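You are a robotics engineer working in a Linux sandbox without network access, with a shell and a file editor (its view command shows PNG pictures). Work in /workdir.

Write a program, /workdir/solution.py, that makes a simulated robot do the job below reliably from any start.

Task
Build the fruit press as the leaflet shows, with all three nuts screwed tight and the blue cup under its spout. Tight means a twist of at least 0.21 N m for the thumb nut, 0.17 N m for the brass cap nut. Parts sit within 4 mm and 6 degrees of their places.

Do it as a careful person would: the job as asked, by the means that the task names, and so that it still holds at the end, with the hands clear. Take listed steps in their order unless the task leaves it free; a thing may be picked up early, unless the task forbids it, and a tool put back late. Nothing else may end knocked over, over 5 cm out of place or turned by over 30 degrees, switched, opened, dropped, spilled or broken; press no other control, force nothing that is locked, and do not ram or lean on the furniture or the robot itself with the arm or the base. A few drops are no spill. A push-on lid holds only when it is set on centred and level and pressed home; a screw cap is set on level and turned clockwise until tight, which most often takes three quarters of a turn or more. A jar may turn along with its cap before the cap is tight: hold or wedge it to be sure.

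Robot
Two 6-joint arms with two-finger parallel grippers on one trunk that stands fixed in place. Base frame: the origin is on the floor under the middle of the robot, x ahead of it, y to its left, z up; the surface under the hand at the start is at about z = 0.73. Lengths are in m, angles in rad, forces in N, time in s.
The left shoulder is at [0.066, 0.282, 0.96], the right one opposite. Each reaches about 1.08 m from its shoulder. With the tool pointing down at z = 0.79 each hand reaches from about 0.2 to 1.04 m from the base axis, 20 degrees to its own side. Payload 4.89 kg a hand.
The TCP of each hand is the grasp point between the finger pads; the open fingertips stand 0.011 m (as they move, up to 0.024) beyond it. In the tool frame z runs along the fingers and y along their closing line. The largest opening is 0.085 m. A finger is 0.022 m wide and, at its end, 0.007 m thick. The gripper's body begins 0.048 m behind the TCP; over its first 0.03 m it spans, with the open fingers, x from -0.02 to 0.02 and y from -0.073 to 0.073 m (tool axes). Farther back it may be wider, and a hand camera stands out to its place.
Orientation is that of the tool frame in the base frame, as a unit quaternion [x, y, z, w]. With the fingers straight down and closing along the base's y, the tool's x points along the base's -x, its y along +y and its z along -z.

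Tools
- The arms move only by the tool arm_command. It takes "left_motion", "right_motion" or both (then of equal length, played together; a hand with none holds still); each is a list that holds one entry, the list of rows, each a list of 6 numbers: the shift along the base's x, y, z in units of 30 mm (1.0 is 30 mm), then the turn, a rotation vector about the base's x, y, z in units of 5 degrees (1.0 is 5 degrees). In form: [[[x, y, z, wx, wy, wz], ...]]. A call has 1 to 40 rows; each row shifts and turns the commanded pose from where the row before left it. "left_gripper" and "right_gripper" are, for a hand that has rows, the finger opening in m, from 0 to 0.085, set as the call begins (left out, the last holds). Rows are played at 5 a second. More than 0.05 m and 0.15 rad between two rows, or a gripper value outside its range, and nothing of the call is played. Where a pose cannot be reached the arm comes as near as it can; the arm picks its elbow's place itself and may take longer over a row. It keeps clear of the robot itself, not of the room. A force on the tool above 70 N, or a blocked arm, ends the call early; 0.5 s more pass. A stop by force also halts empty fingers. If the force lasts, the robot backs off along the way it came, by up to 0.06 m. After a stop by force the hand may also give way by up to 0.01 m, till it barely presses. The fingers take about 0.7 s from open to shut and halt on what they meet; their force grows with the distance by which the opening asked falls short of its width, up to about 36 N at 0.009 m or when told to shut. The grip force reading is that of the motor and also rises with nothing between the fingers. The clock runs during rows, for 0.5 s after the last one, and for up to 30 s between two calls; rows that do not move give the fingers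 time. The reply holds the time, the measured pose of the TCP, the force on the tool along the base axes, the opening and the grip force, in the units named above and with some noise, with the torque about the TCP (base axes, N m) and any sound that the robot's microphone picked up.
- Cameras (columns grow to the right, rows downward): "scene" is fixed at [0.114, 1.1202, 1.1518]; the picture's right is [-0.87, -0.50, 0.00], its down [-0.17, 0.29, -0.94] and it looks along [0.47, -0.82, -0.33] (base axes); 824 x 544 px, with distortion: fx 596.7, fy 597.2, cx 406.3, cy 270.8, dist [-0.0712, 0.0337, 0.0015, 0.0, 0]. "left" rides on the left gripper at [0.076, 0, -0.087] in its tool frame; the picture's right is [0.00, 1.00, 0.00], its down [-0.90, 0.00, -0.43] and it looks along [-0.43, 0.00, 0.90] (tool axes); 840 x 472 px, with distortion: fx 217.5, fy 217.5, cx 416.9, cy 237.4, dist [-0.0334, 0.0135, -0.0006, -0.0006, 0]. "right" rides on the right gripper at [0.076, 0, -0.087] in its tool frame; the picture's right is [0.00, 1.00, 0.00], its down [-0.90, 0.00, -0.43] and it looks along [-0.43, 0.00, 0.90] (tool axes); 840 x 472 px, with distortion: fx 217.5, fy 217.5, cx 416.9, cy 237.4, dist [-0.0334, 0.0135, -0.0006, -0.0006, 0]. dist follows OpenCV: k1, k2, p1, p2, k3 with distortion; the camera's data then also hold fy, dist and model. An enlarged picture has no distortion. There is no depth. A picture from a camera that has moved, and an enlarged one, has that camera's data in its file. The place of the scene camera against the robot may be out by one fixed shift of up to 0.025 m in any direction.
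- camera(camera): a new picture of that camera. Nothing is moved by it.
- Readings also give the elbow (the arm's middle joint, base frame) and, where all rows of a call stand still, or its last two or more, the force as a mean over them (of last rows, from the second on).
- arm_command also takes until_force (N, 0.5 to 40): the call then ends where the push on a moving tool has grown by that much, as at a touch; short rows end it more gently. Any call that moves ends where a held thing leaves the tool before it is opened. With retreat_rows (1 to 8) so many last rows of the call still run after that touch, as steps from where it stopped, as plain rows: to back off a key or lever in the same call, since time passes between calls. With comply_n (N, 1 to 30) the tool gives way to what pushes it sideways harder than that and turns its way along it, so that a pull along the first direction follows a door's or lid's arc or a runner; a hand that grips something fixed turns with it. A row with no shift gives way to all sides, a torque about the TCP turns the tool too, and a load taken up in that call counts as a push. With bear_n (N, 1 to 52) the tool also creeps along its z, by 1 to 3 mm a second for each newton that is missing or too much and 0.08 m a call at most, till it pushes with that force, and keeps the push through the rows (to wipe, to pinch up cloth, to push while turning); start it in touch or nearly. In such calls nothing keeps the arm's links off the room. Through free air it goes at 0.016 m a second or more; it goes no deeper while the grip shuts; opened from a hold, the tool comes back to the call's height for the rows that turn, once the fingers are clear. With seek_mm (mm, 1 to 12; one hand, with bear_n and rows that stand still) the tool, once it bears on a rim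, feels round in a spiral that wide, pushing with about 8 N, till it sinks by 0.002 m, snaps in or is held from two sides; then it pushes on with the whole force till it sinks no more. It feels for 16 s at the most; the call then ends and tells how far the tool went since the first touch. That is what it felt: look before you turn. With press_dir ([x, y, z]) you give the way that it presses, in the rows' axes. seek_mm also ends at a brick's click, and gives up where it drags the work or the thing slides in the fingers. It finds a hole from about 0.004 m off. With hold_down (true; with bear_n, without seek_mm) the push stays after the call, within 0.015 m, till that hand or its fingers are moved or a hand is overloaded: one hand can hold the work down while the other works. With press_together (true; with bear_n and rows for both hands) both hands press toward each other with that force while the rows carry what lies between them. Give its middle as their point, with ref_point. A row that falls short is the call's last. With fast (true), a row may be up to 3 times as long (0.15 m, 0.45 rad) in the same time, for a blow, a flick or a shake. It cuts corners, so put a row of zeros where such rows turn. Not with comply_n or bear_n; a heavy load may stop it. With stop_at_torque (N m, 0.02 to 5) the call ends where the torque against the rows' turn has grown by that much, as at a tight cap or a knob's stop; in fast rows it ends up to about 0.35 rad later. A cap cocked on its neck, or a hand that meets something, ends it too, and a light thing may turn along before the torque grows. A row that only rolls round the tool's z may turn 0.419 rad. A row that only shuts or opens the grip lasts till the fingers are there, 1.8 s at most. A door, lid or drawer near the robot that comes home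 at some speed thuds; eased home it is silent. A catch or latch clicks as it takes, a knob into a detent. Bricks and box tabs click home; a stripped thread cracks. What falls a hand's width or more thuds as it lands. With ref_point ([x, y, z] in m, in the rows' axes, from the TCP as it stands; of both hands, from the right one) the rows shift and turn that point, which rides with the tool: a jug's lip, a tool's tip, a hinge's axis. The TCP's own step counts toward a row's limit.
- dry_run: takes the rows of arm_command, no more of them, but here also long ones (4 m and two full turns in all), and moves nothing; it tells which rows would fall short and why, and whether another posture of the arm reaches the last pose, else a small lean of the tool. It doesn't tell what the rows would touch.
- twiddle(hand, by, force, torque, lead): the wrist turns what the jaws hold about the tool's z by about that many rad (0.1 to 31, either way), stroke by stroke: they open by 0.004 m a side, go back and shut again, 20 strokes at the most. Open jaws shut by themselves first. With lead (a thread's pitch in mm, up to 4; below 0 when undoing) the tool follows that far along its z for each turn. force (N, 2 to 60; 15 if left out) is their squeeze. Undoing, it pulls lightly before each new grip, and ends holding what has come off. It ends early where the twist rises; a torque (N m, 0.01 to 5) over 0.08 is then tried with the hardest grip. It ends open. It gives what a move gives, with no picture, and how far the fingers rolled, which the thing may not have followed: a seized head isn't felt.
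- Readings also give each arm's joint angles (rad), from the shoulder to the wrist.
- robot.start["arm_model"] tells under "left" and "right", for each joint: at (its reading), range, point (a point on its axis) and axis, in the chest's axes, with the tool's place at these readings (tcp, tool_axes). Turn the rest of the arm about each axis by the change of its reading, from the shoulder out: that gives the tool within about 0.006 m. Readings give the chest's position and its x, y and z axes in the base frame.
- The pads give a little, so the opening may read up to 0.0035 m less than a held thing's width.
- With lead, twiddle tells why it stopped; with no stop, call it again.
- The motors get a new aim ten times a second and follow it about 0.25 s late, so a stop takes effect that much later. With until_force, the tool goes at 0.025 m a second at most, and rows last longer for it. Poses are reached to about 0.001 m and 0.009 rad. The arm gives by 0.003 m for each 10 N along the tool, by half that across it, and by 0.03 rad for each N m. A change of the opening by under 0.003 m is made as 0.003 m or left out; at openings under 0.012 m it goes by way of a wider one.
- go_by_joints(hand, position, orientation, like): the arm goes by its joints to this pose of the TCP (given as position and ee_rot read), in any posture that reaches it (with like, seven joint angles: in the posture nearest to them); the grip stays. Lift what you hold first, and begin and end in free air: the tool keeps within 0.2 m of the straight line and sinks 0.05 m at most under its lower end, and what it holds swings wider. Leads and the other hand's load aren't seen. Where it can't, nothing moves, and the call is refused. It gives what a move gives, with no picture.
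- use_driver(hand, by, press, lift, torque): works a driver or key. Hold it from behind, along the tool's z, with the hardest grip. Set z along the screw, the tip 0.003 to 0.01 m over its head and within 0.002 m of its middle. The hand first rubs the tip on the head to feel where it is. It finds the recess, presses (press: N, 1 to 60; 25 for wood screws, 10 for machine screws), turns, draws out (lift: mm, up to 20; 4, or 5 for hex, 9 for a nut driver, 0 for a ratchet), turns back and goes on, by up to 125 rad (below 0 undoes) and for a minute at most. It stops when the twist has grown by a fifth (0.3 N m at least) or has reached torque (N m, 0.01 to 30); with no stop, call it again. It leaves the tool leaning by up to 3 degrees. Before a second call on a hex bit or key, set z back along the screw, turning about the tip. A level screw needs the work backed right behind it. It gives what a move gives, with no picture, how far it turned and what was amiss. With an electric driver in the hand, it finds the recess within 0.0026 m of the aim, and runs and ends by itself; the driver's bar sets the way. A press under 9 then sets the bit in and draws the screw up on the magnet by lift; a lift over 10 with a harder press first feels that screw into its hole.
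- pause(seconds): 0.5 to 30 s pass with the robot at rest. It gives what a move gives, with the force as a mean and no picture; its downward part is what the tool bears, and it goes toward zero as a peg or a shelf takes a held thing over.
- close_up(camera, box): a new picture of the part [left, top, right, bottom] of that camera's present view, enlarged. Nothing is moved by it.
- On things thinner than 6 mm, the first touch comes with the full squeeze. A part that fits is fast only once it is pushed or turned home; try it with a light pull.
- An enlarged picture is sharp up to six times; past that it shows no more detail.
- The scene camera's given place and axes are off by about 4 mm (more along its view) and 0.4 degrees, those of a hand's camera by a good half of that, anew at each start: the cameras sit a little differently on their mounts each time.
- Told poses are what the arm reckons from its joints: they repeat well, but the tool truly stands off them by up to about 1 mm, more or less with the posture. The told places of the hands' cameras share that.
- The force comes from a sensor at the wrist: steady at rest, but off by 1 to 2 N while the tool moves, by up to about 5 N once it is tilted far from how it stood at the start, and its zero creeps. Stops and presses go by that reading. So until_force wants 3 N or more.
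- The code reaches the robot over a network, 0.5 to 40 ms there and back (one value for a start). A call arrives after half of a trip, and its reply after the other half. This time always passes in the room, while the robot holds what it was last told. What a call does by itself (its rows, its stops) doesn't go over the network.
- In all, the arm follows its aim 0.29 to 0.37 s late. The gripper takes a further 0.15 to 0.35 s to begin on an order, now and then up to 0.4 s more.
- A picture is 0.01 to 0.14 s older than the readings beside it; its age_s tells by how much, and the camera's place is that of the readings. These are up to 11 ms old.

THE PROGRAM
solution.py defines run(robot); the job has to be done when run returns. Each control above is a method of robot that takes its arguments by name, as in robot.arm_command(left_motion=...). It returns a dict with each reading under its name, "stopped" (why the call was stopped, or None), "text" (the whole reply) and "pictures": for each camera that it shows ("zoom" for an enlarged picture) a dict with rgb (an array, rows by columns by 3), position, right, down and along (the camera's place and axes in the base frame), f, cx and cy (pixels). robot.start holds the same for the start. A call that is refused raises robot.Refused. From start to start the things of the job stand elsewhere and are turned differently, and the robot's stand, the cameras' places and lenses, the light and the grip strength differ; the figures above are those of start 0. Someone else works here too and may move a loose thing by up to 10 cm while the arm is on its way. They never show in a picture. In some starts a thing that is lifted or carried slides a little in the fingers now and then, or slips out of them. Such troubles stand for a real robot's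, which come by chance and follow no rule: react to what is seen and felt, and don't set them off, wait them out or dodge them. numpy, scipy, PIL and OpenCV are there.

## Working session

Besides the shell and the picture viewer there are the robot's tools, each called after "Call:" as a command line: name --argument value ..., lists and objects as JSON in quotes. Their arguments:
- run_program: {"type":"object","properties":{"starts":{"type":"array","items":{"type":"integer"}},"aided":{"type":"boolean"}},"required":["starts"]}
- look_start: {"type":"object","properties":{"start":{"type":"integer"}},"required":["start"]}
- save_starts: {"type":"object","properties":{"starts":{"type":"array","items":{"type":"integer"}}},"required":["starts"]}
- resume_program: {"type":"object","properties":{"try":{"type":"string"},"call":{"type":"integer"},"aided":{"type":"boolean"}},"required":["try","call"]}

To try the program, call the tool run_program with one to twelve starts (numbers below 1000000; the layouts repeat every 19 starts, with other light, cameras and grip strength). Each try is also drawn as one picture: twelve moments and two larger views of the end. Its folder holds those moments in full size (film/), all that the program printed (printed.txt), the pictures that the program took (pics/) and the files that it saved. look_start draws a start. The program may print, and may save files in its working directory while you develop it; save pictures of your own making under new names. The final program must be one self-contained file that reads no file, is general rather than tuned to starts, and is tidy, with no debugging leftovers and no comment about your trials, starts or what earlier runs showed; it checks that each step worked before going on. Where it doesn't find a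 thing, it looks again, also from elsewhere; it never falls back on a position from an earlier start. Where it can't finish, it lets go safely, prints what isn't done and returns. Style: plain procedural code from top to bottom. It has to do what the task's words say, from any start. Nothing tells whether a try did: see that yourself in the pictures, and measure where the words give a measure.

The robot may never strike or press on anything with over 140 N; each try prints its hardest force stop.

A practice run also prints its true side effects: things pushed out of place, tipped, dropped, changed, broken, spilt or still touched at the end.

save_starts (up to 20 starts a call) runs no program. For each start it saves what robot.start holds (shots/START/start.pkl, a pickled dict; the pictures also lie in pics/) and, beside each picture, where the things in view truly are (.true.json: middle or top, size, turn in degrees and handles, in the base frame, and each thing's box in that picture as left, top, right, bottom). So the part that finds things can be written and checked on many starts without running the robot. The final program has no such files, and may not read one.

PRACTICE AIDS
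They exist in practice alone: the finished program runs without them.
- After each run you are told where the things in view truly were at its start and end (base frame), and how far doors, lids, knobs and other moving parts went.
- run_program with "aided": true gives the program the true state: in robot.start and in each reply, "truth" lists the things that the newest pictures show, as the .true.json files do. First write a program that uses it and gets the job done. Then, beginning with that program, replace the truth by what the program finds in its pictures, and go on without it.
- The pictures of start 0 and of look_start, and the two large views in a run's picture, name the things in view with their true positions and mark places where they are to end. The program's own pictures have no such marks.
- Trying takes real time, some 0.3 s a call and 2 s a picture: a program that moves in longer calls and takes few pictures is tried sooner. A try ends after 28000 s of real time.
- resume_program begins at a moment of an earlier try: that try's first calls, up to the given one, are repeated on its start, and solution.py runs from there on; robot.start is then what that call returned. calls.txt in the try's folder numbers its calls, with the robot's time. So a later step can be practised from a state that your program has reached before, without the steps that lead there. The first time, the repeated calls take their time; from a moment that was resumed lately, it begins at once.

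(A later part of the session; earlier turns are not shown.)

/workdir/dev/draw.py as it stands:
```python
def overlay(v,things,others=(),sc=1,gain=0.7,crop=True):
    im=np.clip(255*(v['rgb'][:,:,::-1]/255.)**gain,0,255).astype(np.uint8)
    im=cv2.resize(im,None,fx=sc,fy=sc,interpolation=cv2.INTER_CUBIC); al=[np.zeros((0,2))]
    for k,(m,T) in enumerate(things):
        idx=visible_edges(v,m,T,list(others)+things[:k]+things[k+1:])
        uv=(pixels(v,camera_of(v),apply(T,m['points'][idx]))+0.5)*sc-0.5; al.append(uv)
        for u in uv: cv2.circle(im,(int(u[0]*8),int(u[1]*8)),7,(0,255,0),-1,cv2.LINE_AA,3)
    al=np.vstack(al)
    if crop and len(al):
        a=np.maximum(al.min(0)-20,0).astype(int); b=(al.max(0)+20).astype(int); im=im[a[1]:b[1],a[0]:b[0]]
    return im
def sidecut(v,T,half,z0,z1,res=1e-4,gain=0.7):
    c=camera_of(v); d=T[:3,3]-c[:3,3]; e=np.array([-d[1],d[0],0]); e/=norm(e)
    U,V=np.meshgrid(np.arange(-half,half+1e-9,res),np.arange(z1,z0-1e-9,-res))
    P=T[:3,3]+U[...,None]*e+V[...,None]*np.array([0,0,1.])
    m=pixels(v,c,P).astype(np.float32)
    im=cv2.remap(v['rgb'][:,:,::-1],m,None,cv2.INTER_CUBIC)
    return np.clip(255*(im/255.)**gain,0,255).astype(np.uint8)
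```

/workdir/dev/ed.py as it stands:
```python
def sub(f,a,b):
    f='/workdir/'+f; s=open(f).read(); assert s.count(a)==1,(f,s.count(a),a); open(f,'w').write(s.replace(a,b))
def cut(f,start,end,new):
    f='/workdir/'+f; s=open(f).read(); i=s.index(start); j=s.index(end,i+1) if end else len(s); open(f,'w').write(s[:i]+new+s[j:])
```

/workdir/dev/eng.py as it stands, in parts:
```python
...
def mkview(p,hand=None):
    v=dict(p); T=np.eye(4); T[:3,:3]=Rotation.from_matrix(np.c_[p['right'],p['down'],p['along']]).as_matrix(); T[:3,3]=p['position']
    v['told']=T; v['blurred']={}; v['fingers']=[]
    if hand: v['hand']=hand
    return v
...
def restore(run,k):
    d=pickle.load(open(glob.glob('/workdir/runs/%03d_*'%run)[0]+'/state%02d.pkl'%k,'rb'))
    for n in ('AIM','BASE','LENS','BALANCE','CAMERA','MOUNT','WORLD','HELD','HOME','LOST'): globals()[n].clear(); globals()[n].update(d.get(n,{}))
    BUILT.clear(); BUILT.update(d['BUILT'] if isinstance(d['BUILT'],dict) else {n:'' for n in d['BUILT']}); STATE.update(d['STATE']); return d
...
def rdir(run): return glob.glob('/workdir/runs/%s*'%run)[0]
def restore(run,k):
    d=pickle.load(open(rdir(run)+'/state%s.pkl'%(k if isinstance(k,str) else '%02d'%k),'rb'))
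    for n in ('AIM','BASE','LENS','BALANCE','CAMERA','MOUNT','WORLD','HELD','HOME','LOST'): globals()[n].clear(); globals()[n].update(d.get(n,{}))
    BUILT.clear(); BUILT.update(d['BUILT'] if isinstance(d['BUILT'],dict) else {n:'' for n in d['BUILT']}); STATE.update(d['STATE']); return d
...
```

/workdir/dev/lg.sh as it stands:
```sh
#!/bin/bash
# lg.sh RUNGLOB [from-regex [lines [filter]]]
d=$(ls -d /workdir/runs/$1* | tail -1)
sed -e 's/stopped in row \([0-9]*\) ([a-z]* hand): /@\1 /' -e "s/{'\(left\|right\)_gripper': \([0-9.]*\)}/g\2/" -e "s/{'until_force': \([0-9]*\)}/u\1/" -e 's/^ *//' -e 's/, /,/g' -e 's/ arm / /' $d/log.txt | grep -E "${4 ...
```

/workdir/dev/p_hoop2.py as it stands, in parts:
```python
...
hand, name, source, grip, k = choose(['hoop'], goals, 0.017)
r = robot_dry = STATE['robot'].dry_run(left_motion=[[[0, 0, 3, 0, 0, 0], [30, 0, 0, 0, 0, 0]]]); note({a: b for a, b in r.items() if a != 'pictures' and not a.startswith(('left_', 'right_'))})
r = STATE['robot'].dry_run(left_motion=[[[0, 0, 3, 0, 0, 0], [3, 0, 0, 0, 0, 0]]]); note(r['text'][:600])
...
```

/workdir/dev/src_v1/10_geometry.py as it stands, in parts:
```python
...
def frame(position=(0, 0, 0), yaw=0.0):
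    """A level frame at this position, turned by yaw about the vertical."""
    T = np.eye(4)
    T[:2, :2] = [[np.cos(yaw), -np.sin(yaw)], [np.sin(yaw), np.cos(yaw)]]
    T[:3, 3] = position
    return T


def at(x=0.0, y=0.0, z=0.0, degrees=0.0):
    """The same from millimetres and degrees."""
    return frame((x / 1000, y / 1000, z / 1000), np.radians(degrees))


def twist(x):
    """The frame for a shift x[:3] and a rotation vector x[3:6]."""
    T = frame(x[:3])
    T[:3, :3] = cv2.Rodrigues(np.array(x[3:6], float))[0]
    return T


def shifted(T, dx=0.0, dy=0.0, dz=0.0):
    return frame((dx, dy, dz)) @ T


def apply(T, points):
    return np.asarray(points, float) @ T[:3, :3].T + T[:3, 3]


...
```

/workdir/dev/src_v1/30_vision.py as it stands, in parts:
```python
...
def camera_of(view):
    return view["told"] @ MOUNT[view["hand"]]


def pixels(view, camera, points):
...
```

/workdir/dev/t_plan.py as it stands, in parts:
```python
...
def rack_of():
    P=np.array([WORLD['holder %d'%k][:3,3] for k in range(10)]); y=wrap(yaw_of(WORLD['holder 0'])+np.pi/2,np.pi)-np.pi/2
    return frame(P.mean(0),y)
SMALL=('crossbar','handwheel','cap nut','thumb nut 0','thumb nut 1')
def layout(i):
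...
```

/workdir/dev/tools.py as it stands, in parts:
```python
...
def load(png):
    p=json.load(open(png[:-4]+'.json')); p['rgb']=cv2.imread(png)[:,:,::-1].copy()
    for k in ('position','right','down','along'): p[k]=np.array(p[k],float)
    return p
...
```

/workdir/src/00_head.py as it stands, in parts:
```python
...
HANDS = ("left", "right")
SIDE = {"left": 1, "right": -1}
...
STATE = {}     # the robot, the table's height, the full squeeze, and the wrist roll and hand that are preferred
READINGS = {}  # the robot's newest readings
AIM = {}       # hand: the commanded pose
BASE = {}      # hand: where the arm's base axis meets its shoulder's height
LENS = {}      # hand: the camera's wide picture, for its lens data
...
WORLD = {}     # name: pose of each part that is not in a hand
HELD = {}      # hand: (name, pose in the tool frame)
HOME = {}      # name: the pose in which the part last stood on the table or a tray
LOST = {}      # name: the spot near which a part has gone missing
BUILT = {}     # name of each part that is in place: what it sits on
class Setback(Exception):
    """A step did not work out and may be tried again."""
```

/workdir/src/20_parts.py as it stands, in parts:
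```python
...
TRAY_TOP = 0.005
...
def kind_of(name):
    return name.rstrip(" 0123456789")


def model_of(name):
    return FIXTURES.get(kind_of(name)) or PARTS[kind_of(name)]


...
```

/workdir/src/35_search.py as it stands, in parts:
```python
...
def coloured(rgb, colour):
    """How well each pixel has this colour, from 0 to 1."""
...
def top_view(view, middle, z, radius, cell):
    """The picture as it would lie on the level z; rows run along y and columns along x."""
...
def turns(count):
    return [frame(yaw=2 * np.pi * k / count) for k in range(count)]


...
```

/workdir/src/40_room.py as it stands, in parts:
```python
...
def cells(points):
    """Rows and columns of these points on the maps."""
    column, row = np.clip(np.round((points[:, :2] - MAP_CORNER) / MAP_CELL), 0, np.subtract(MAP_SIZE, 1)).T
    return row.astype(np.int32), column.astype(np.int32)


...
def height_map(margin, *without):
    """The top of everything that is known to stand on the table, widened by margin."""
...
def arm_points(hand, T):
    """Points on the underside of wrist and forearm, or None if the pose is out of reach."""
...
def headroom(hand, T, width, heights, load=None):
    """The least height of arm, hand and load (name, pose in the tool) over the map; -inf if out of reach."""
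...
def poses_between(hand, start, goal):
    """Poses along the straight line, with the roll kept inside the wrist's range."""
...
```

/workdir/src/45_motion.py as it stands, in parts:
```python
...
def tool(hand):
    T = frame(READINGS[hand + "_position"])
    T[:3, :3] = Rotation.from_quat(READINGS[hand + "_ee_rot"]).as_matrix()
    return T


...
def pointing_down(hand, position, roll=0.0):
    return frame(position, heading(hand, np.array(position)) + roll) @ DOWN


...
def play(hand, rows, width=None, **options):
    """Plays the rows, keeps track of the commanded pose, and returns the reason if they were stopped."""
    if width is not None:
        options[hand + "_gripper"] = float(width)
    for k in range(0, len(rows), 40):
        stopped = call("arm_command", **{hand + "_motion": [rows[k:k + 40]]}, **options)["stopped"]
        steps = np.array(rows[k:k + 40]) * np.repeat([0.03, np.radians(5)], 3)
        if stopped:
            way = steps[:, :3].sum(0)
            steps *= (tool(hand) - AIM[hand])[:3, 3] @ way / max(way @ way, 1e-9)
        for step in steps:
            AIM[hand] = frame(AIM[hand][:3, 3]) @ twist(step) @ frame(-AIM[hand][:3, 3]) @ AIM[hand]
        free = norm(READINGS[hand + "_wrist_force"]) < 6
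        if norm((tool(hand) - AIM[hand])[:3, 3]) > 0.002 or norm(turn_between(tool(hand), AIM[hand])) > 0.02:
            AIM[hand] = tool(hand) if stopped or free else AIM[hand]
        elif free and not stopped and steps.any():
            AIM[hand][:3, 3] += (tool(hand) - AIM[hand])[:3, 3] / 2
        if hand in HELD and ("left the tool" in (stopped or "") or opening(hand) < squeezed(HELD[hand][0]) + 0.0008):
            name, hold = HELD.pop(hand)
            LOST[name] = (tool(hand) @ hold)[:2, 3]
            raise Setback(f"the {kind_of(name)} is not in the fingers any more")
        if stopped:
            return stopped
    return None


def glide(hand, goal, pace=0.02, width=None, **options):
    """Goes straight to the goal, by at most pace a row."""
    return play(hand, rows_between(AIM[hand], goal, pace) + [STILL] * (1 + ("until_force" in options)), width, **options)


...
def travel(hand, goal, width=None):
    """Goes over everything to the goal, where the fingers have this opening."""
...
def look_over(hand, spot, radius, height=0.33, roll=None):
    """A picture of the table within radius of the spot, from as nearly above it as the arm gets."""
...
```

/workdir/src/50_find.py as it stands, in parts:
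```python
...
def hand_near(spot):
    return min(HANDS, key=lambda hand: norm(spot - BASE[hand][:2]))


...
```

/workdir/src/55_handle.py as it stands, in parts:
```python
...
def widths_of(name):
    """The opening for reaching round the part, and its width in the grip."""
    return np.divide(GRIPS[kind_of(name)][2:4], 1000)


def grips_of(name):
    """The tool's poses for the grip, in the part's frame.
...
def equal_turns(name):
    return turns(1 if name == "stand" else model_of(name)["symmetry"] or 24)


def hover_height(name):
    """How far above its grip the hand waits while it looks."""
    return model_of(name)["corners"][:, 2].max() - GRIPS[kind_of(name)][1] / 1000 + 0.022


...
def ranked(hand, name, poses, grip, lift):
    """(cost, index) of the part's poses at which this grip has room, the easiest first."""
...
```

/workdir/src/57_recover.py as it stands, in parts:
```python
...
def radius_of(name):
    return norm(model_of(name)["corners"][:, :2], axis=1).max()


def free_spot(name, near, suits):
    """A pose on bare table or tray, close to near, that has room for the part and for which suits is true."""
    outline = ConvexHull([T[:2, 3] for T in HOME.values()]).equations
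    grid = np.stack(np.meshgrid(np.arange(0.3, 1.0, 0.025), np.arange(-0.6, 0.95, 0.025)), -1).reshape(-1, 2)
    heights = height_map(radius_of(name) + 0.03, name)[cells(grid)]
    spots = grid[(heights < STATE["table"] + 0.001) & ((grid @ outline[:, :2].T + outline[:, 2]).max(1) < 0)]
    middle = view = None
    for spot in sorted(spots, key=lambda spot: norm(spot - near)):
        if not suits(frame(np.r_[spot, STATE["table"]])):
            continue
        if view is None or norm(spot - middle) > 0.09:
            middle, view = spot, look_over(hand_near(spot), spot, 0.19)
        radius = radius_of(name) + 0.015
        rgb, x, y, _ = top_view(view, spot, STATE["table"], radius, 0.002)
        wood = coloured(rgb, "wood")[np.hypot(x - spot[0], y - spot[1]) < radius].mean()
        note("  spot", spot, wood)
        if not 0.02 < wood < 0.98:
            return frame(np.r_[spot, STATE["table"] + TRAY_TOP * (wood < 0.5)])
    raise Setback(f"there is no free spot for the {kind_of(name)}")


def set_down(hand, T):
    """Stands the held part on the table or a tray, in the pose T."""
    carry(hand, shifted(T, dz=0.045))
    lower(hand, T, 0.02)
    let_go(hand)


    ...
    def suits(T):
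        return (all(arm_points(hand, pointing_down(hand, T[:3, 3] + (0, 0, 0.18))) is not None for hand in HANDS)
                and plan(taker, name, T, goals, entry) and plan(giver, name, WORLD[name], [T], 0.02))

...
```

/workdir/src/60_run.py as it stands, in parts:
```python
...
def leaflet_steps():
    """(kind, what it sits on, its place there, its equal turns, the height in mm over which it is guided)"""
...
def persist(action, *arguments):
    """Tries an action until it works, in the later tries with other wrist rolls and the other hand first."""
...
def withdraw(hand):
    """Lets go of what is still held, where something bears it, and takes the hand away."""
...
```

```bash
cd /workdir && W=200 bash dev/lg.sh 035 . 120
```

```text
STEP 16 after call 393 real 172
== thumb nut 1 left call 393 rolls -0.07 0.0
SETBACK the left has no way there call 393
== thumb nut 1 left call 393 rolls -0.07 0.0
SETBACK the left has no way there call 393
== thumb nut 1 left call 393 rolls 0.97 1.31
#394 644s l n=18  [0.6377,-0.205,0.85] F [0.6,1.4,-0.4] w 0.0261 0.0 
#395 645s l n=2 g0.044 [0.6377,-0.205,0.85] F [0.7,1.3,-0.4] w 0.0441 0.0 
SETBACK the left has no way there call 396
== thumb nut 1 left call 396 rolls -0.07 0.0
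#397 649s l n=13  [0.6564,-0.272,0.8008] F [0.4,0.7,-0.8] w 0.0441 0.0 
measured thumb nut 1 [-1.5 -1.1 -2.1 | -1.0 0.4 -0.0] 0.49 z 2.93
levelled [-1.4 -0.7 -2.0 | 0.0 0.0 0.0] 0.48
#399 650s l n=2  [0.6543,-0.2725,0.7815] F [0.3,1.3,-0.1] w 0.0441 0.0 
#400 653s l n=8 u4 [0.6544,-0.2725,0.7607] F [0.3,1.3,-0.7] w 0.0441 0.0 
at grip [0.1 0.3 -0.5 | -0.0 -0.6 -0.0]
#401 655s l n=2 g0.0 [0.6544,-0.2725,0.7608] F [0.2,1.4,-0.4] w 0.0297 31.9 
#402 656s l n=5  [0.6545,-0.2725,0.7909] F [0.2,1.4,-1.5] w 0.0297 31.7 
#403 662s l n=24  [0.6764,0.2584,1.0151] F [-0.1,0.8,-0.1] w 0.0297 31.8 
hold [0.1 0.0 0.9 | 0.0 0.2 0.0] 0.54 [-0.1 -0.0 1.1 | 0.0 0.3 0.0] 0.55
support crossbar [-0.5 0.4 0.0 | 0.0 0.0 -0.1] 0.5
#407 664s l n=2  [0.6764,0.2592,1.0011] F [0.4,1.0,-0.1] w 0.0297 31.8 
#408 665s l n=2  [0.6763,0.2592,0.9927] F [0.2,0.9,-0.1] w 0.0297 31.6 
#409 667s l n=10 u10 [0.6762,0.2592,0.9834] F [-0.2,1.1,0.4] w 0.0297 32.0 @7 TOUCH
down [-0.1 0.1 6.3 | 0.6 -0.2 -0.0]
#410 734s twi l n=0 {'hand': 'left','by': np.float64(31.0),'force': 25,'torque': 0.3,'lead': 1.25} [0.6752,0.2592,0.9797] F [0.5,0.5,-0.1] w 0.0447 0.1  fingers rolled: 18.326 strokes: 7
#411 799s twi l n=0 {'hand': 'left','by': np.float64(31.0),'force': 25,'torque': 0.3,'lead': 1.25} [0.6758,0.2592,0.9768] F [1.1,0.5,-0.7] w 0.0435 0.0  fingers rolled: 15.708 strokes: 6
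#412 834s twi l n=0 {'hand': 'left','by': np.float64(31.0),'force': 25,'torque': 0.3,'lead': 1.25} [0.6758,0.2593,0.9757] F [0.7,1.1,-0.8] w 0.0435 0.1 the twist at the wrist rose to the torque asked 
#413 835s l n=2 g0.044 [0.6758,0.2593,0.9757] F [0.8,1.2,-0.9] w 0.0435 0.0 
#414 836s l n=5  [0.6754,0.2593,1.0128] F [0.8,1.0,-1.4] w 0.0435 0.1 
#416 839s l n=7  [0.6832,0.3291,1.0623] F [0.5,0.8,-1.5] w 0.0435 0.0 
measured thumb nut 1 [-0.2 0.3 0.8 | 0.6 0.9 0.0] 0.55 z 219.67
levelled [-0.2 0.2 0.8 | 0.4 0.7 0.0] 0.55
nut True [-0.3 0.2 -0.6 | 0.0 0.0 -3.6]
STEP 17 after call 417 real 655
== thumb nut 0 right call 417 rolls 0.0 -0.0
#418 844s l n=17  [0.4002,0.6604,1.1407] F [0.6,0.3,-0.7] w 0.0435 0.0 
#419 845s r n=2 g0.044 [0.3996,-0.6608,1.14] F [-0.3,0.9,-0.2] w 0.0444 0.1 
#420 850s r n=20  [0.7086,-0.2174,0.8502] F [0.1,0.9,0.0] w 0.0444 0.1 
#422 852s r n=7  [0.708,-0.2876,0.8008] F [0.0,0.6,-0.3] w 0.0444 0.0 
measured thumb nut 0 [-0.6 0.2 -0.4 | -0.9 0.6 0.0] 0.48 z 4.65
levelled [-0.5 0.5 -0.2 | 0.0 0.0 0.0] 0.48
#424 853s r n=2  [0.7075,-0.2871,0.7829] F [-0.3,0.6,-0.1] w 0.0441 0.1 
#425 856s r n=8 u4 [0.7076,-0.2871,0.7629] F [-0.5,0.8,-0.1] w 0.0441 0.1 
at grip [0.1 -0.3 0.0 | -0.0 -0.3 0.2]
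#426 857s r n=2 g0.0 [0.7076,-0.2871,0.7631] F [-0.5,0.8,0.0] w 0.03 31.7 
#427 859s r n=5  [0.7072,-0.2872,0.7931] F [0.0,0.7,-0.3] w 0.03 32.0 
#428 862s r n=16  [0.6677,0.0473,1.0155] F [-0.1,0.8,-0.7] w 0.03 31.9 
hold [0.4 0.7 -0.4 | 0.1 -0.1 0.0] 0.54 [0.4 0.7 -0.4 | 0.1 -0.1 0.0] 0.54
support crossbar [0.4 1.0 0.0 | 0.0 0.0 0.1] 0.53
#432 864s r n=2  [0.6675,0.0475,1.0029] F [0.0,0.7,-0.1] w 0.03 31.9 
#433 866s r n=2  [0.6678,0.0473,0.9957] F [0.0,0.7,-0.3] w 0.03 31.8 
#434 867s r n=10 u10 [0.6672,0.0479,0.9858] F [-0.2,1.6,0.2] w 0.03 32.0 @7 TOUCH
down [-0.1 0.2 6.8 | -0.1 -0.5 -0.2]
#435 935s twi r n=0 {'hand': 'right','by': np.float64(31.0),'force': 25,'torque': 0.3,'lead': 1.25} [0.6671,0.048,0.9833] F [0.0,0.5,-0.4] w 0.0447 0.0  fingers rolled: 18.326 strokes: 7
#436 1001s twi r n=0 {'hand': 'right','by': np.float64(31.0),'force': 25,'torque': 0.3,'lead': 1.25} [0.6672,0.048,0.9811] F [0.2,0.2,-0.6] w 0.0447 0.0  fingers rolled: 15.708 strokes: 6
#437 1040s twi r n=0 {'hand': 'right','by': np.float64(31.0),'force': 25,'torque': 0.3,'lead': 1.25} [0.6668,0.0477,0.9809] F [-0.1,0.5,-0.7] w 0.0447 0.0 the twist at the wrist rose to the torque ask
#438 1041s r n=2 g0.044 [0.6668,0.0477,0.9809] F [-0.1,0.5,-0.5] w 0.0447 0.1 
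#439 1043s r n=5  [0.667,0.0479,1.0179] F [0.2,0.3,-0.7] w 0.0447 0.1 
#441 1045s r n=7  [0.6372,0.1114,1.0691] F [0.3,0.4,-0.6] w 0.0447 0.0 
measured thumb nut 0 [0.3 0.2 -1.8 | -0.6 -0.3 0.0] 0.55 z 220.4
levelled [0.4 0.3 -1.9 | -0.4 -0.4 0.0] 0.55
nut True [-0.3 0.5 0.0 | 0.0 0.0 -2.7]
STEP 18 after call 442 real 1102
SETBACK there is no free spot for the handwheel call 442
SETBACK there is no free spot for the handwheel call 442
SETBACK there is no free spot for the handwheel call 442
SETBACK there is no free spot for the handwheel call 442
SETBACK there is no free spot for the handwheel call 442
SETBACK there is no free spot for the handwheel call 442
SETBACK there is no free spot for the handwheel call 442
GIVEUP 18 handwheel
#443 1060s r n=28  [0.3993,-0.6592,1.1407] F [0.0,0.6,-0.1] w 0.0447 0.0 
```

View /workdir/runs/035_start20/film.png

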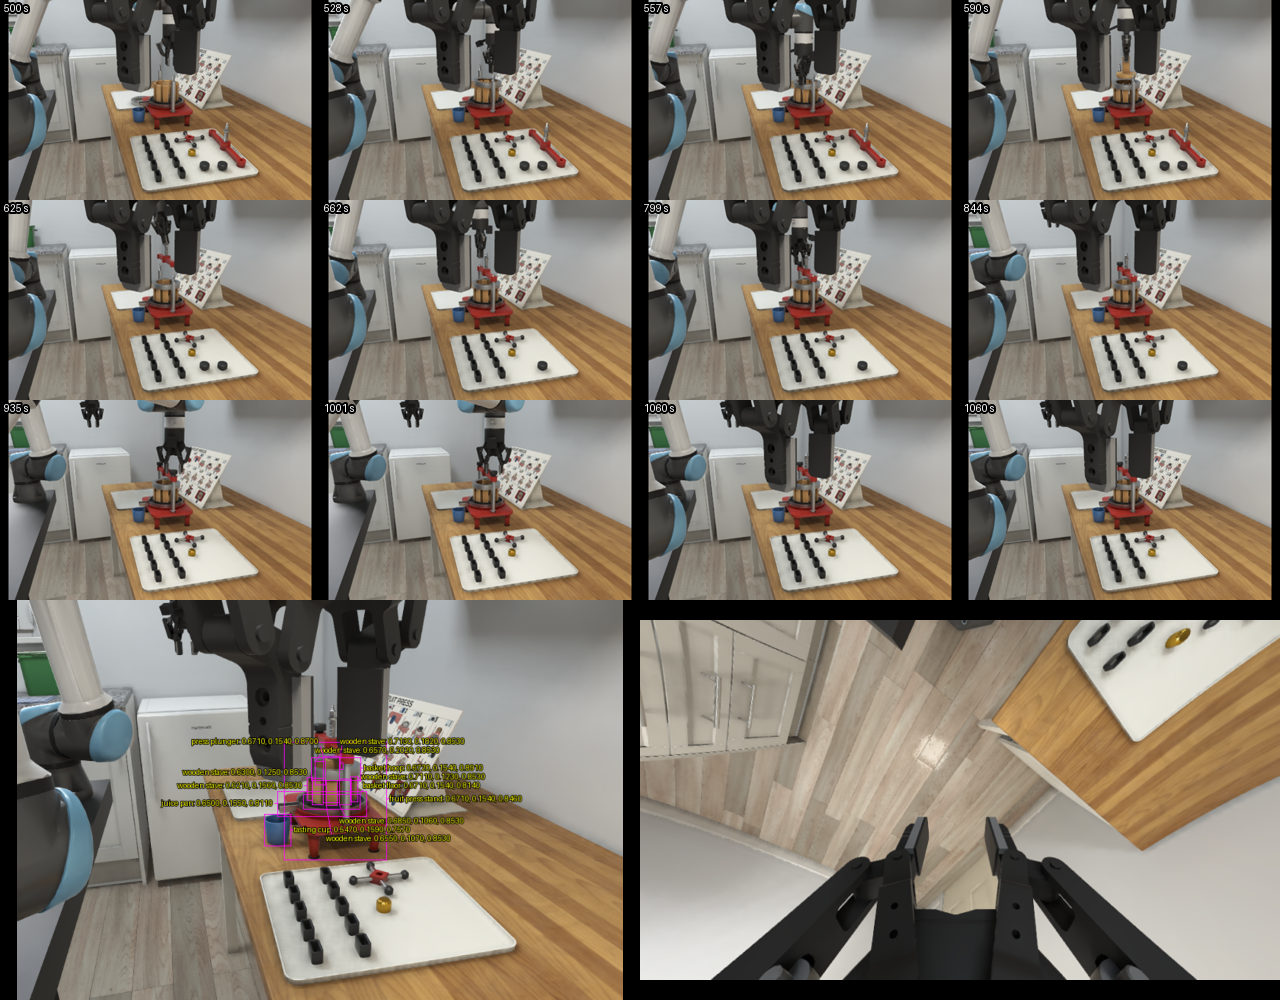

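```bash
cd /workdir && cat > dev/t_a.py <<'EOF'
from eng import *
restore('035_start20',18)
print(BASE, WORLD['handwheel'][:3,3], WORLD['leaflet'][:3,3])
kind,support,place,count,entry=leaflet_steps()[18]; entry/=1000
goals=[WORLD[support]@place@t for t in turns(count)]
name='handwheel'
for hand in HANDS:
    for grip in grips_of(name):
        sources=[WORLD[name]@t for t in equal_turns(name)]
        print(hand,'picks',ranked(hand,name,sources,grip,hover_height(name)),'places',ranked(hand,name,goals,grip,entry+0.025))
        for g in goals:
            T=g@grip
            zs=[dz for dz in np.arange(0,0.3,0.005) if arm_points(hand,shifted(T,dz=dz)) is not None]
            print('   goal',T[:3,3].round(3),'max lift',max(zs,default=None), 'head',round(headroom(hand,T,0.046,height_map(0.002,name,*BUILT)),4))
        for s in sources:
            T=s@grip
            zs=[dz for dz in np.arange(0,0.6,0.005) if arm_points(hand,shifted(T,dz=dz)) is not None]
            print('   src',T[:3,3].round(3),'max z',T[2,3]+max(zs,default=0), 'head',round(headroom(hand,T,0.046,height_map(0.002,name)),4))
EOF
cd dev && python t_a.py; cat t_plan.py
```

```text
{'left': array([0.0599, 0.4201, 0.96  ]), 'right': array([ 0.0599, -0.4199,  0.96  ])} [ 0.68516634 -0.09011676  0.73378706] [0.85137379 0.45338142 0.72878706]
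left picks [] places [(np.float64(0.6215758878512953), 0), (np.float64(0.9492204389436024), 1), (np.float64(2.1923722146461935), 3), (np.float64(2.5200167657384998), 2)]
   goal [0.672 0.154 1.028] max lift 0.275 head 0.2082
   goal [0.672 0.154 1.028] max lift 0.275 head 0.2082
   goal [0.672 0.154 1.028] max lift 0.275 head 0.2082
   goal [0.672 0.154 1.028] max lift 0.275 head 0.2082
   src [ 0.685 -0.09   0.76 ] max z 1.1301305935105543 head -0.0224
   src [ 0.685 -0.09   0.76 ] max z 1.1301305935105543 head -0.0224
   src [ 0.685 -0.09   0.76 ] max z 1.1301305935105543 head -0.0224
   src [ 0.685 -0.09   0.76 ] max z 1.1301305935105543 head -0.0224
left picks [] places [(np.float64(0.6215758878512954), 2), (np.float64(0.9492204389436018), 3), (np.float64(2.192372214646194), 1), (np.float64(2.520016765738499), 0)]
   goal [0.672 0.154 1.028] max lift 0.275 head 0.2082
   goal [0.672 0.154 1.028] max lift 0.275 head 0.2082
   goal [0.672 0.154 1.028] max lift 0.275 head 0.2082
   goal [0.672 0.154 1.028] max lift 0.275 head 0.2082
   src [ 0.685 -0.09   0.76 ] max z 1.1301305935105543 head -0.0224
   src [ 0.685 -0.09   0.76 ] max z 1.1301305935105543 head -0.0224
   src [ 0.685 -0.09   0.76 ] max z 1.1301305935105543 head -0.0224
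   src [ 0.685 -0.09   0.76 ] max z 1.1301305935105543 head -0.0224
right picks [(np.float64(0.42888542795059903), 3), (np.float64(1.1419108988442996), 2), (np.float64(1.999681754745496), 0), (np.float64(2.7127072256391958), 1)] places []
   goal [0.672 0.154 1.028] max lift 0.04 head 0.2082
   goal [0.672 0.154 1.028] max lift 0.04 head 0.2082
   goal [0.672 0.154 1.028] max lift 0.04 head 0.2082
   goal [0.672 0.154 1.028] max lift None head -inf
   src [ 0.685 -0.09   0.76 ] max z 1.2651305935105543 head 0.01
   src [ 0.685 -0.09   0.76 ] max z 1.2651305935105543 head 0.01
   src [ 0.685 -0.09   0.76 ] max z 1.2651305935105543 head 0.01
   src [ 0.685 -0.09   0.76 ] max z 1.2651305935105543 head 0.01
right picks [(np.float64(0.4288854279505983), 1), (np.float64(1.1419108988442983), 0), (np.float64(1.9996817547454957), 2), (np.float64(2.7127072256391958), 3)] places []
   goal [0.672 0.154 1.028] max lift 0.04 head 0.2082
   goal [0.672 0.154 1.028] max lift None head -inf
   goal [0.672 0.154 1.028] max lift 0.04 head 0.2082
   goal [0.672 0.154 1.028] max lift 0.04 head 0.2082
   src [ 0.685 -0.09   0.76 ] max z 1.2651305935105543 head 0.01
   src [ 0.685 -0.09   0.76 ] max z 1.2651305935105543 head 0.01
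   src [ 0.685 -0.09   0.76 ] max z 1.2651305935105543 head 0.01
   src [ 0.685 -0.09   0.76 ] max z 1.2651305935105543 head 0.01
import sys; sys.path.insert(0,'/workdir/dev')
from eng import *
def rack_of():
    P=np.array([WORLD['holder %d'%k][:3,3] for k in range(10)]); y=wrap(yaw_of(WORLD['holder 0'])+np.pi/2,np.pi)-np.pi/2
    return frame(P.mean(0),y)
SMALL=('crossbar','handwheel','cap nut','thumb nut 0','thumb nut 1')
def layout(i):
    restore('027_start22',0); R=rack_of(); rel={n:inv(R)@WORLD[n] for n in SMALL}
    t=truth(i); WORLD.clear(); STATE['table']=0.73
    def fr(th,z): return frame((th['centre'][0],th['centre'][1],z),np.radians(th['yaw']))
    for a,b in (('cup','tasting cup'),('pan','juice pan'),('floor','basket floor'),('hoop','basket hoop'),('plunger','press plunger')):
        if b not in t: print('missing',b); return False
        WORLD[a]=fr(t[b][0],0.735)
    WORLD['pan']=WORLD['pan']@at(y=21)
    WORLD['stand']=fr(t['fruit press stand'][0],0.73)
    S=t['wooden stave']; P=np.array([s['centre'] for s in S]); R=frame(np.r_[P.mean(0)[:2],0.735],np.radians(S[0]['yaw']))
    if len(S)!=10: print('staves',len(S))
    for k,(x,y) in enumerate(RACK): WORLD[f'stave {k}']=WORLD[f'holder {k}']=R@at(x,y)
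    for n in SMALL: WORLD[n]=R@rel[n]
    behind=max(apply(WORLD[n],model_of(n)['corners'])[:,0].max() for n in ('pan','plunger','cup','floor','hoop'))
    WORLD['leaflet']=frame((behind+0.04,WORLD['stand'][1,3]+0.3,0.73)); HOME.clear(); HOME.update((n,T) for n,T in WORLD.items() if n!='leaflet'); BUILT.clear()
    return True
if __name__=='__main__':
  if sys.argv[1]=='rel':
    for s in (19,20,21,22,23,24,25,28):
        restore('027_start%d'%s,0); R=rack_of(); print(s,round(np.degrees(yaw_of(R))),*[(apply(inv(R),WORLD[n][:3,3])[:2]*1000).round() for n in SMALL],round(np.degrees(wrap(yaw_of(inv(R)@WORLD['crossbar']),np.pi))))
  else:
   for i in map(int,sys.argv[1:]):
    if not layout(i): continue
    out=''
    for kind,support,place,count,entry in leaflet_steps():
        goals=[WORLD[support]@place@t for t in turns(count)]
        names=sorted((n for n in WORLD if kind_of(n)==kind and n not in BUILT),key=lambda n:norm(WORLD[n][:3,3]-BASE['left']))
        c=choose(names,goals,entry/1000)
        n=c[1] if c else names[0]; out+=(c[0][0] if c else '['+kind+']')
        WORLD[n]=WORLD[support]@place; BUILT[n]=support
    print(i,out,flush=True)
```

```bash
cd /workdir/dev && python t_plan.py rel; cat > t_b.py <<'EOF'
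from t_plan import *
out=[]
for s in (20,21,22,24):
    restore('027_start%d'%s,0); R=rack_of()
    fs=sorted(glob.glob(rdir('027_start%d'%s)+'/pics/*_zoom.png'))
    v=mkview(load(rdir('027_start%d'%s)+'/pics/000_right.png'),'right') if os.path.exists(rdir('027_start%d'%s)+'/pics/000_right.png') else dict(LENS['right'],blurred={})
    g=np.arange(-300,301,1.5)/1000; x,y=np.meshgrid(g,g); P=apply(R,np.c_[x.ravel(),y.ravel(),0*x.ravel()]).reshape(x.shape+(3,))
    uv=pixels(v,camera_of(v),P).astype('f'); im=cv2.remap(v['rgb'],uv,None,cv2.INTER_LINEAR)
    for k in range(0,401,33): im[k,::4]=255; im[::4,k]=255
    out.append(im)
cv2.imwrite('/workdir/m.png',np.vstack([np.hstack(out[:2]),np.hstack(out[2:])])[:,:,::-1])
EOF
sed -i '1i import os' t_b.py; python t_b.py
```

```text
19 -100 [  0. 230.] [-85. 131.] [124. 156.] [ 15. 111.] [51. -2.] 0
20 -94 [  1. 230.] [-84. 131.] [ 12. 105.] [111. 166.] [ 99. 113.] 0
21 -90 [  0. 229.] [-85. 131.] [107. 102.] [  5. 167.] [169. -10.] 0
22 -86 [  0. 230.] [-85. 131.] [101.  96.] [ 38. 171.] [104. 173.] 0
23 -90 [ -0. 230.] [-85. 131.] [129. 127.] [ 30. 166.] [ 94. 180.] 0
24 -93 [  0. 230.] [-85. 131.] [ 91. 105.] [ 72. 179.] [140. 121.] 0
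25 -93 [  0. 230.] [-85. 131.] [-106.   -1.] [  7. 114.] [120. 120.] 0
28 -92 [  0. 230.] [-85. 131.] [ 4. 85.] [106. 119.] [168.  86.] 0
```

View /workdir/m.png

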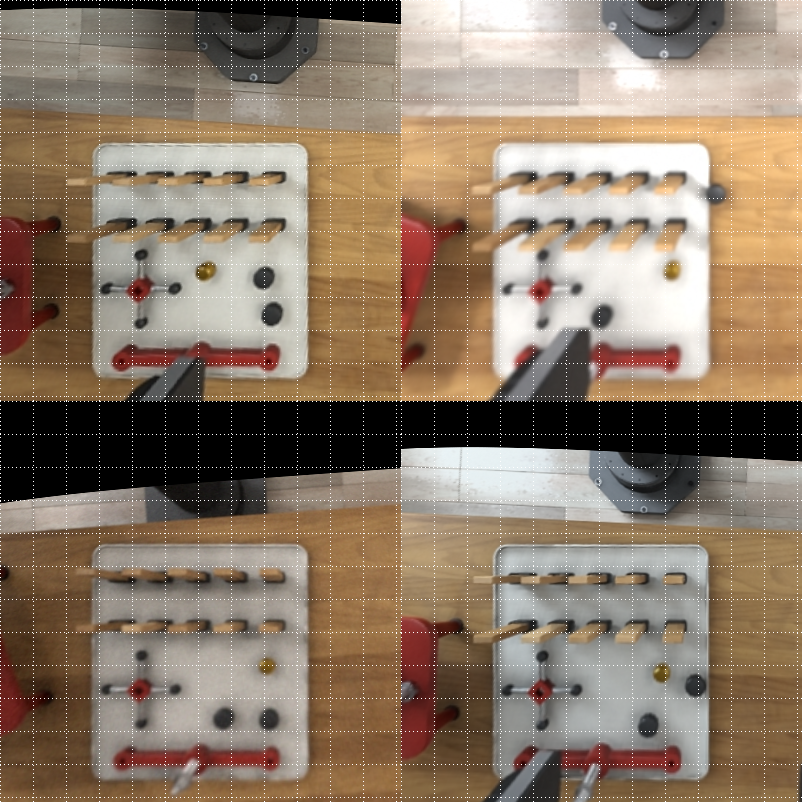

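```bash
cd /workdir/dev && cat > t_sim.py <<'EOF'
"""kinematic rehearsal: true poses, no pictures. usage: t_sim.py first_step seeds layouts..."""
from t_plan import *
import time
class Rb:
    class Refused(Exception): pass
LOG=[]; CUR={}
def note(*a):
    if a[0] in('SETBACK',): LOG.append('!%s!'%a[1])
    if a[0]=='==': LOG.append(a[2][0] if a[1][:5]=='stave' else ' %s:%s '%(a[1][:3],a[2][0]))
    if a[0]=='  spot': LOG.append('(relay)')
import eng, t_plan
G=eng.__dict__
def put(h,T):
    READINGS[h+'_position']=T[:3,3].copy(); READINGS[h+'_ee_rot']=Rotation.from_matrix(T[:3,:3]).as_quat(); READINGS[h+'_wrist_force']=[0,0,0]
def call(control,**a):
    h='left' if 'left_motion' in a else 'right'; T=tool(h); CUR['rows']=CUR.get('rows',0)+len(a[h+'_motion'][0])
    for r in np.array(a[h+'_motion'][0])*np.repeat([0.03,np.radians(5)],3):
        T=frame(T[:3,3])@twist(r)@frame(-T[:3,3])@T
        if arm_points(h,T) is None and 'x' not in LOG[-1:]: LOG.append('x')
    put(h,T)
    if h+'_gripper' in a:
        w=a[h+'_gripper']; READINGS[h+'_width']=max(w,widths_of(CUR['name'])[1]) if 'name' in CUR else w
    return {'stopped':None}
def measure(hand,name,T,stops):
    CUR['name']=name
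    for stop in stops:
        if norm(stop-AIM[hand])>0.01: travel(hand,stop,widths_of(name)[0])
    WORLD[name]=T; return T
def lower(hand,T,entry):
    glide(hand,T@inv(HELD[hand][1])); return 0
def bare_level(view,spot,radius):
    x,y,_=apply(inv(rack_of()),np.r_[spot,0]); d=max(abs(x)-0.16,abs(y-0.09)-0.175)
    if y<-0.125+radius: LOG.append('OFFTABLE')
    return TRAY_TOP if d<-radius else 0.0 if d>radius else None
G.update(note=note,call=call,measure=measure,lower=lower,measure_hold=lambda h:None,sight_support=lambda *a:None,twiddle=lambda *a:'torque asked',look=lambda *a:None,bare_level=bare_level,print=lambda *a,**k:None)
first=int(sys.argv[1])
for i in map(int,sys.argv[3:]):
  for seed in range(int(sys.argv[2])):
    t0=time.time()
    if not layout(i): break
    STATE.update(robot=Rb,roll=0,hands=HANDS); LOG.clear(); CUR.clear(); HELD.clear(); LOST.clear()
    rng=np.random.default_rng(seed*100+i); R=rack_of()
    for n in SMALL[2:]: del WORLD[n]
    for n in SMALL[2:]:
        while True:
            T=R@at(rng.uniform(-150,170),rng.uniform(-10,185))
            if height_map(0.022)[cells(T[None,:3,3])][0]<0.731: WORLD[n]=HOME[n]=T; break
    for h in HANDS:
        AIM[h]=pointing_down(h,BASE[h]+(0.34,0.24*SIDE[h],0.18)); put(h,AIM[h]); READINGS[h+'_width']=0.085
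    for k,step in enumerate(leaflet_steps()):
        if k<first:
            n=[n for n in WORLD if kind_of(n)==step[0] and n not in BUILT][0]; WORLD[n]=WORLD[step[1]]@step[2]; BUILT[n]=step[1]
        elif not persist(install,*step): LOG.append('GIVEUP'); break
    else:
        LOG.append(' cup %s'%persist(check_cup))
        for h in HANDS: withdraw(h)
    sys.stdout.write('%d.%d %s rows %d %.0fs\n'%(i,seed,''.join(LOG),CUR.get('rows',0),time.time()-t0)); sys.stdout.flush()
EOF
cat > /tmp/e.py <<'EOF'
import sys; sys.path.insert(0,'/workdir/dev')
from ed import *
cut('src/57_recover.py','def free_spot(','def set_down(','''def bare_level(view, spot, radius):
    """The height of the spot over the table if it is all table or all tray within radius, else None."""
    rgb, x, y, _ = top_view(view, spot, STATE["table"], radius, 0.002)
    wood = coloured(rgb, "wood")[np.hypot(x - spot[0], y - spot[1]) < radius].mean()
    return 0.0 if wood > 0.98 else TRAY_TOP if wood < 0.02 else None


def free_spot(name, near, suits):
    """A pose on bare table or tray, close to near, that has room for the part and for which suits is true."""
    used = np.vstack([apply(T, model_of(other)["corners"])[:, :2] for other, T in HOME.items()])
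    outline = ConvexHull(used).equations
    grid = np.stack(np.meshgrid(np.arange(0.3, 1.0, 0.02), np.arange(-0.6, 0.95, 0.02)), -1).reshape(-1, 2)
    heights = height_map(radius_of(name) + 0.012, name)[cells(grid)]
    spots = grid[(heights < STATE["table"] + 0.001) & ((grid @ outline[:, :2].T + outline[:, 2]).max(1) < -0.015)]
    middle = view = None
    for spot in sorted(spots, key=lambda spot: norm(spot - near)):
        if not suits(frame(np.r_[spot, STATE["table"]])):
            continue
        if middle is None or norm(spot - middle) > 0.09:
            middle, view = spot, look_over(hand_near(spot), spot, 0.19)
        level = bare_level(view, spot, radius_of(name) + 0.008)
        note("  spot", spot, level)
        if level is not None:
            return frame(np.r_[spot, STATE["table"] + level])
    raise Setback(f"there is no free spot for the {kind_of(name)}")


''')
EOF
python /tmp/e.py; (timeout 560 python t_sim.py 13 1 0 1 2 3 4 5 6 7 8 9 > /tmp/a.txt 2>&1 &  timeout 560 python t_sim.py 13 1 10 11 12 13 14 15 16 17 18 > /tmp/b.txt 2>&1; wait); cat /tmp/a.txt /tmp/b.txt | cut -c1-400
```

```text
0.0  hoo:l  plu:l  cro:l  thu:l  thu:l  han:l  cap:l  cup True rows 587 4s
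1.0  hoo:l  plu:l  cro:l  thu:l  thu:l OFFTABLE(relay) han:l  cap:l  cup True rows 763 6s
2.0  hoo:l  plu:l  cro:l !the left arm has no way there! cro:l !the left arm has no way there! cro:l  thu:l  thu:l  han:l  cap:l  cup True rows 642 5s
3.0  hoo:l  plu:l  cro:l  thu:l  thu:r  han:l  cap:l  cup True rows 657 4s
4.0  hoo:l  plu:l  cro:l  thu:l  thu:l  han:r !the right arm has no way there! han:l  cap:l  cup True rows 737 4s
5.0  hoo:l  plu:l  cro:l  thu:l  thu:r (relay) han:l  cap:l  cup True rows 738 7s
6.0  hoo:l  plu:l  cro:l  thu:l  thu:r  han:r  cap:r !the right arm has no way there!!the right arm has no way there!!the right arm has no way there! cup True rows 629 5s
7.0  hoo:l  plu:l  cro:l  thu:l !neither hand can bring the thumb nut to its place!!neither hand can bring the thumb nut to its place!!neither hand can bring the thumb nut to its place!!neither hand can bring the thumb nut to its place!!neither hand can bring the thumb nut to its place!!neither hand can bring the thumb nut to its place!!neither hand can bring the thumb nut to its place!GIVEUP rows
8.0  hoo:l  plu:l  cro:l  thu:l  thu:l  han:l  cap:l  cup True rows 602 3s
9.0  hoo:l  plu:l  cro:l  thu:l  thu:l  han:l  cap:l  cup True rows 598 4s
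10.0  hoo:l  plu:l  cro:l  thu:l  thu:l  han:l  cap:l  cup True rows 585 3s
11.0  hoo:l  plu:l  cro:l  thu:l  thu:l  han:r  cap:l  cup True rows 704 4s
12.0  hoo:l  plu:l  cro:l  thu:l !neither hand can bring the thumb nut to its place!!neither hand can bring the thumb nut to its place!!neither hand can bring the thumb nut to its place!!neither hand can bring the thumb nut to its place!!neither hand can bring the thumb nut to its place!!neither hand can bring the thumb nut to its place!!neither hand can bring the thumb nut to its place!GIVEUP row
13.0  hoo:l  plu:l  cro:l  thu:l  thu:l  han:l  cap:l  cup True rows 586 3s
14.0  hoo:l  plu:l  cro:l  thu:l  thu:l  han:l  cap:l  cup True rows 631 4s
15.0  hoo:l  plu:l  cro:l  thu:l  thu:l  han:r  cap:l  cup True rows 682 4s
16.0  hoo:l  plu:l  cro:l  thu:l  thu:l  han:r  cap:l !the cup is out of reach!!the cup is out of reach!!the cup is out of reach!!the cup is out of reach!!the cup is out of reach!!the cup is out of reach!!the cup is out of reach! cup False rows 625 5s
17.0  hoo:l  plu:l  cro:l  thu:l  thu:r  han:r  cap:r  cup True rows 640 4s
18.0  hoo:l  plu:l  cro:l  thu:l  thu:l  han:l  cap:l  cup True rows 616 3s
```

```bash
cd /workdir/dev && python - <<'EOF'
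s=open('t_sim.py').read()
s=s.replace("first=int(sys.argv[1])","""import os
if os.environ.get('V'):
    _route=G['route']
    def route(hand,start,goal,width,load=None):
        r=_route(hand,start,goal,width,load)
        if r is None and sys._getframe(1).f_code.co_name=='travel':
            h=height_map(0.018); line=poses_between(hand,start,goal)
            sys.stdout.write('NOROUTE %s %s -> %s by %s\\n'%(hand,start[:3,3].round(3),goal[:3,3].round(3),sys._getframe(2).f_code.co_name))
            for T in line:
                zs=[z for z in np.arange(0.74,1.4,0.01) if arm_points(hand,shifted(T,dz=z-T[2,3])) is not None]
                ok=[z for z in zs if headroom(hand,shifted(T,dz=z-T[2,3]),width,h,load)>0.015]
                sys.stdout.write('%.2f/%.2f '%(min(ok,default=0),max(zs,default=0)))
            sys.stdout.write('\\n')
        return r
    G['route']=route
    _ho=G['hand_over']
    def hand_over(name,*a):
        sys.stdout.write('HO %s %s\\n'%(name,[(n,(apply(inv(rack_of()),WORLD[n][:3,3])[:2]*1000).round()) for n in SMALL[1:] if n not in BUILT])); return _ho(name,*a)
    G['hand_over']=hand_over
first=int(sys.argv[1])""")
open('t_sim.py','w').write(s)
EOF
V=1 python t_sim.py 13 1 2 4 6 7 12 1 | uniq | cut -c1-420
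```

```text
NOROUTE left [0.682 0.317 1.011] -> [ 0.835 -0.016  0.931] by measure
0.94/1.34 0.96/1.32 0.96/1.30 0.95/1.28 0.94/1.25 0.86/1.23 0.84/1.20 0.84/1.16 0.80/1.12 0.80/1.07 0.80/1.01 0.82/0.93 
NOROUTE left [0.682 0.317 1.011] -> [ 0.835 -0.016  0.931] by measure
0.94/1.34 0.96/1.32 0.96/1.30 0.95/1.28 0.94/1.25 0.86/1.23 0.84/1.20 0.84/1.16 0.80/1.12 0.80/1.07 0.80/1.01 0.82/0.93 
2.0  hoo:l  plu:l  cro:l !the left arm has no way there! cro:l !the left arm has no way there! cro:l  thu:l  thu:l  han:l  cap:l  cup True rows 642 6s
NOROUTE right [0.55  0.244 1.063] -> [0.599 0.194 1.113] by measure
1.06/1.09 1.07/1.10 1.07/1.10 1.06/1.11 
4.0  hoo:l  plu:l  cro:l  thu:l  thu:l  han:r !the right arm has no way there! han:l  cap:l  cup True rows 737 4s
NOROUTE right [0.615 0.2   1.084] -> [ 0.4  -0.66  1.14] by park
1.08/1.08 1.08/1.13 1.06/1.18 1.01/1.22 0.97/1.25 0.91/1.28 0.80/1.31 0.80/1.34 0.80/1.36 0.80/1.38 0.80/1.39 0.80/1.39 0.80/1.39 0.80/1.39 0.80/1.39 0.80/1.39 0.77/1.39 0.77/1.39 0.77/1.39 0.77/1.39 0.77/1.39 0.77/1.39 0.77/1.39 0.77/1.39 0.77/1.39 0.77/1.39 0.77/1.39 
NOROUTE right [0.615 0.2   1.084] -> [ 0.4  -0.66  1.14] by park
1.08/1.08 1.08/1.13 1.06/1.18 1.01/1.22 0.97/1.25 0.91/1.28 0.80/1.31 0.80/1.34 0.80/1.36 0.80/1.38 0.80/1.39 0.80/1.39 0.80/1.39 0.80/1.39 0.80/1.39 0.80/1.39 0.77/1.39 0.77/1.39 0.77/1.39 0.77/1.39 0.77/1.39 0.77/1.39 0.77/1.39 0.77/1.39 0.77/1.39 0.77/1.39 0.77/1.39 
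NOROUTE right [0.615 0.2   1.084] -> [ 0.4  -0.66  1.14] by park
1.08/1.08 1.08/1.13 1.06/1.18 1.01/1.22 0.97/1.25 0.91/1.28 0.80/1.31 0.80/1.34 0.80/1.36 0.80/1.38 0.80/1.39 0.80/1.39 0.80/1.39 0.80/1.39 0.80/1.39 0.80/1.39 0.77/1.39 0.77/1.39 0.77/1.39 0.77/1.39 0.77/1.39 0.77/1.39 0.77/1.39 0.77/1.39 0.77/1.39 0.77/1.39 0.77/1.39 
6.0  hoo:l  plu:l  cro:l  thu:l  thu:r  han:r  cap:r !the right arm has no way there!!the right arm has no way there!!the right arm has no way there! cup True rows 629 7s
HO thumb nut 0 [('handwheel', array([-85., 131.])), ('cap nut', array([ 50., 165.])), ('thumb nut 0', array([-54., 160.]))]
7.0  hoo:l  plu:l  cro:l  thu:l !neither hand can bring the thumb nut to its place!!neither hand can bring the thumb nut to its place!!neither hand can bring the thumb nut to its place!!neither hand can bring the thumb nut to its place!!neither hand can bring the thumb nut to its place!!neither hand can bring the thumb nut to its place!!neither hand can bring the thumb nut to its place!GIVEUP rows 307 5s
HO thumb nut 0 [('handwheel', array([-85., 131.])), ('cap nut', array([137., 157.])), ('thumb nut 0', array([-149.,   96.]))]
12.0  hoo:l  plu:l  cro:l  thu:l !neither hand can bring the thumb nut to its place!!neither hand can bring the thumb nut to its place!!neither hand can bring the thumb nut to its place!!neither hand can bring the thumb nut to its place!!neither hand can bring the thumb nut to its place!!neither hand can bring the thumb nut to its place!!neither hand can bring the thumb nut to its place!GIVEUP rows 328 5s
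HO handwheel [('handwheel', array([-85., 131.])), ('cap nut', array([ 14., 175.]))]
1.0  hoo:l  plu:l  cro:l  thu:l  thu:l OFFTABLE(relay) han:l  cap:l  cup True rows 763 6s
```

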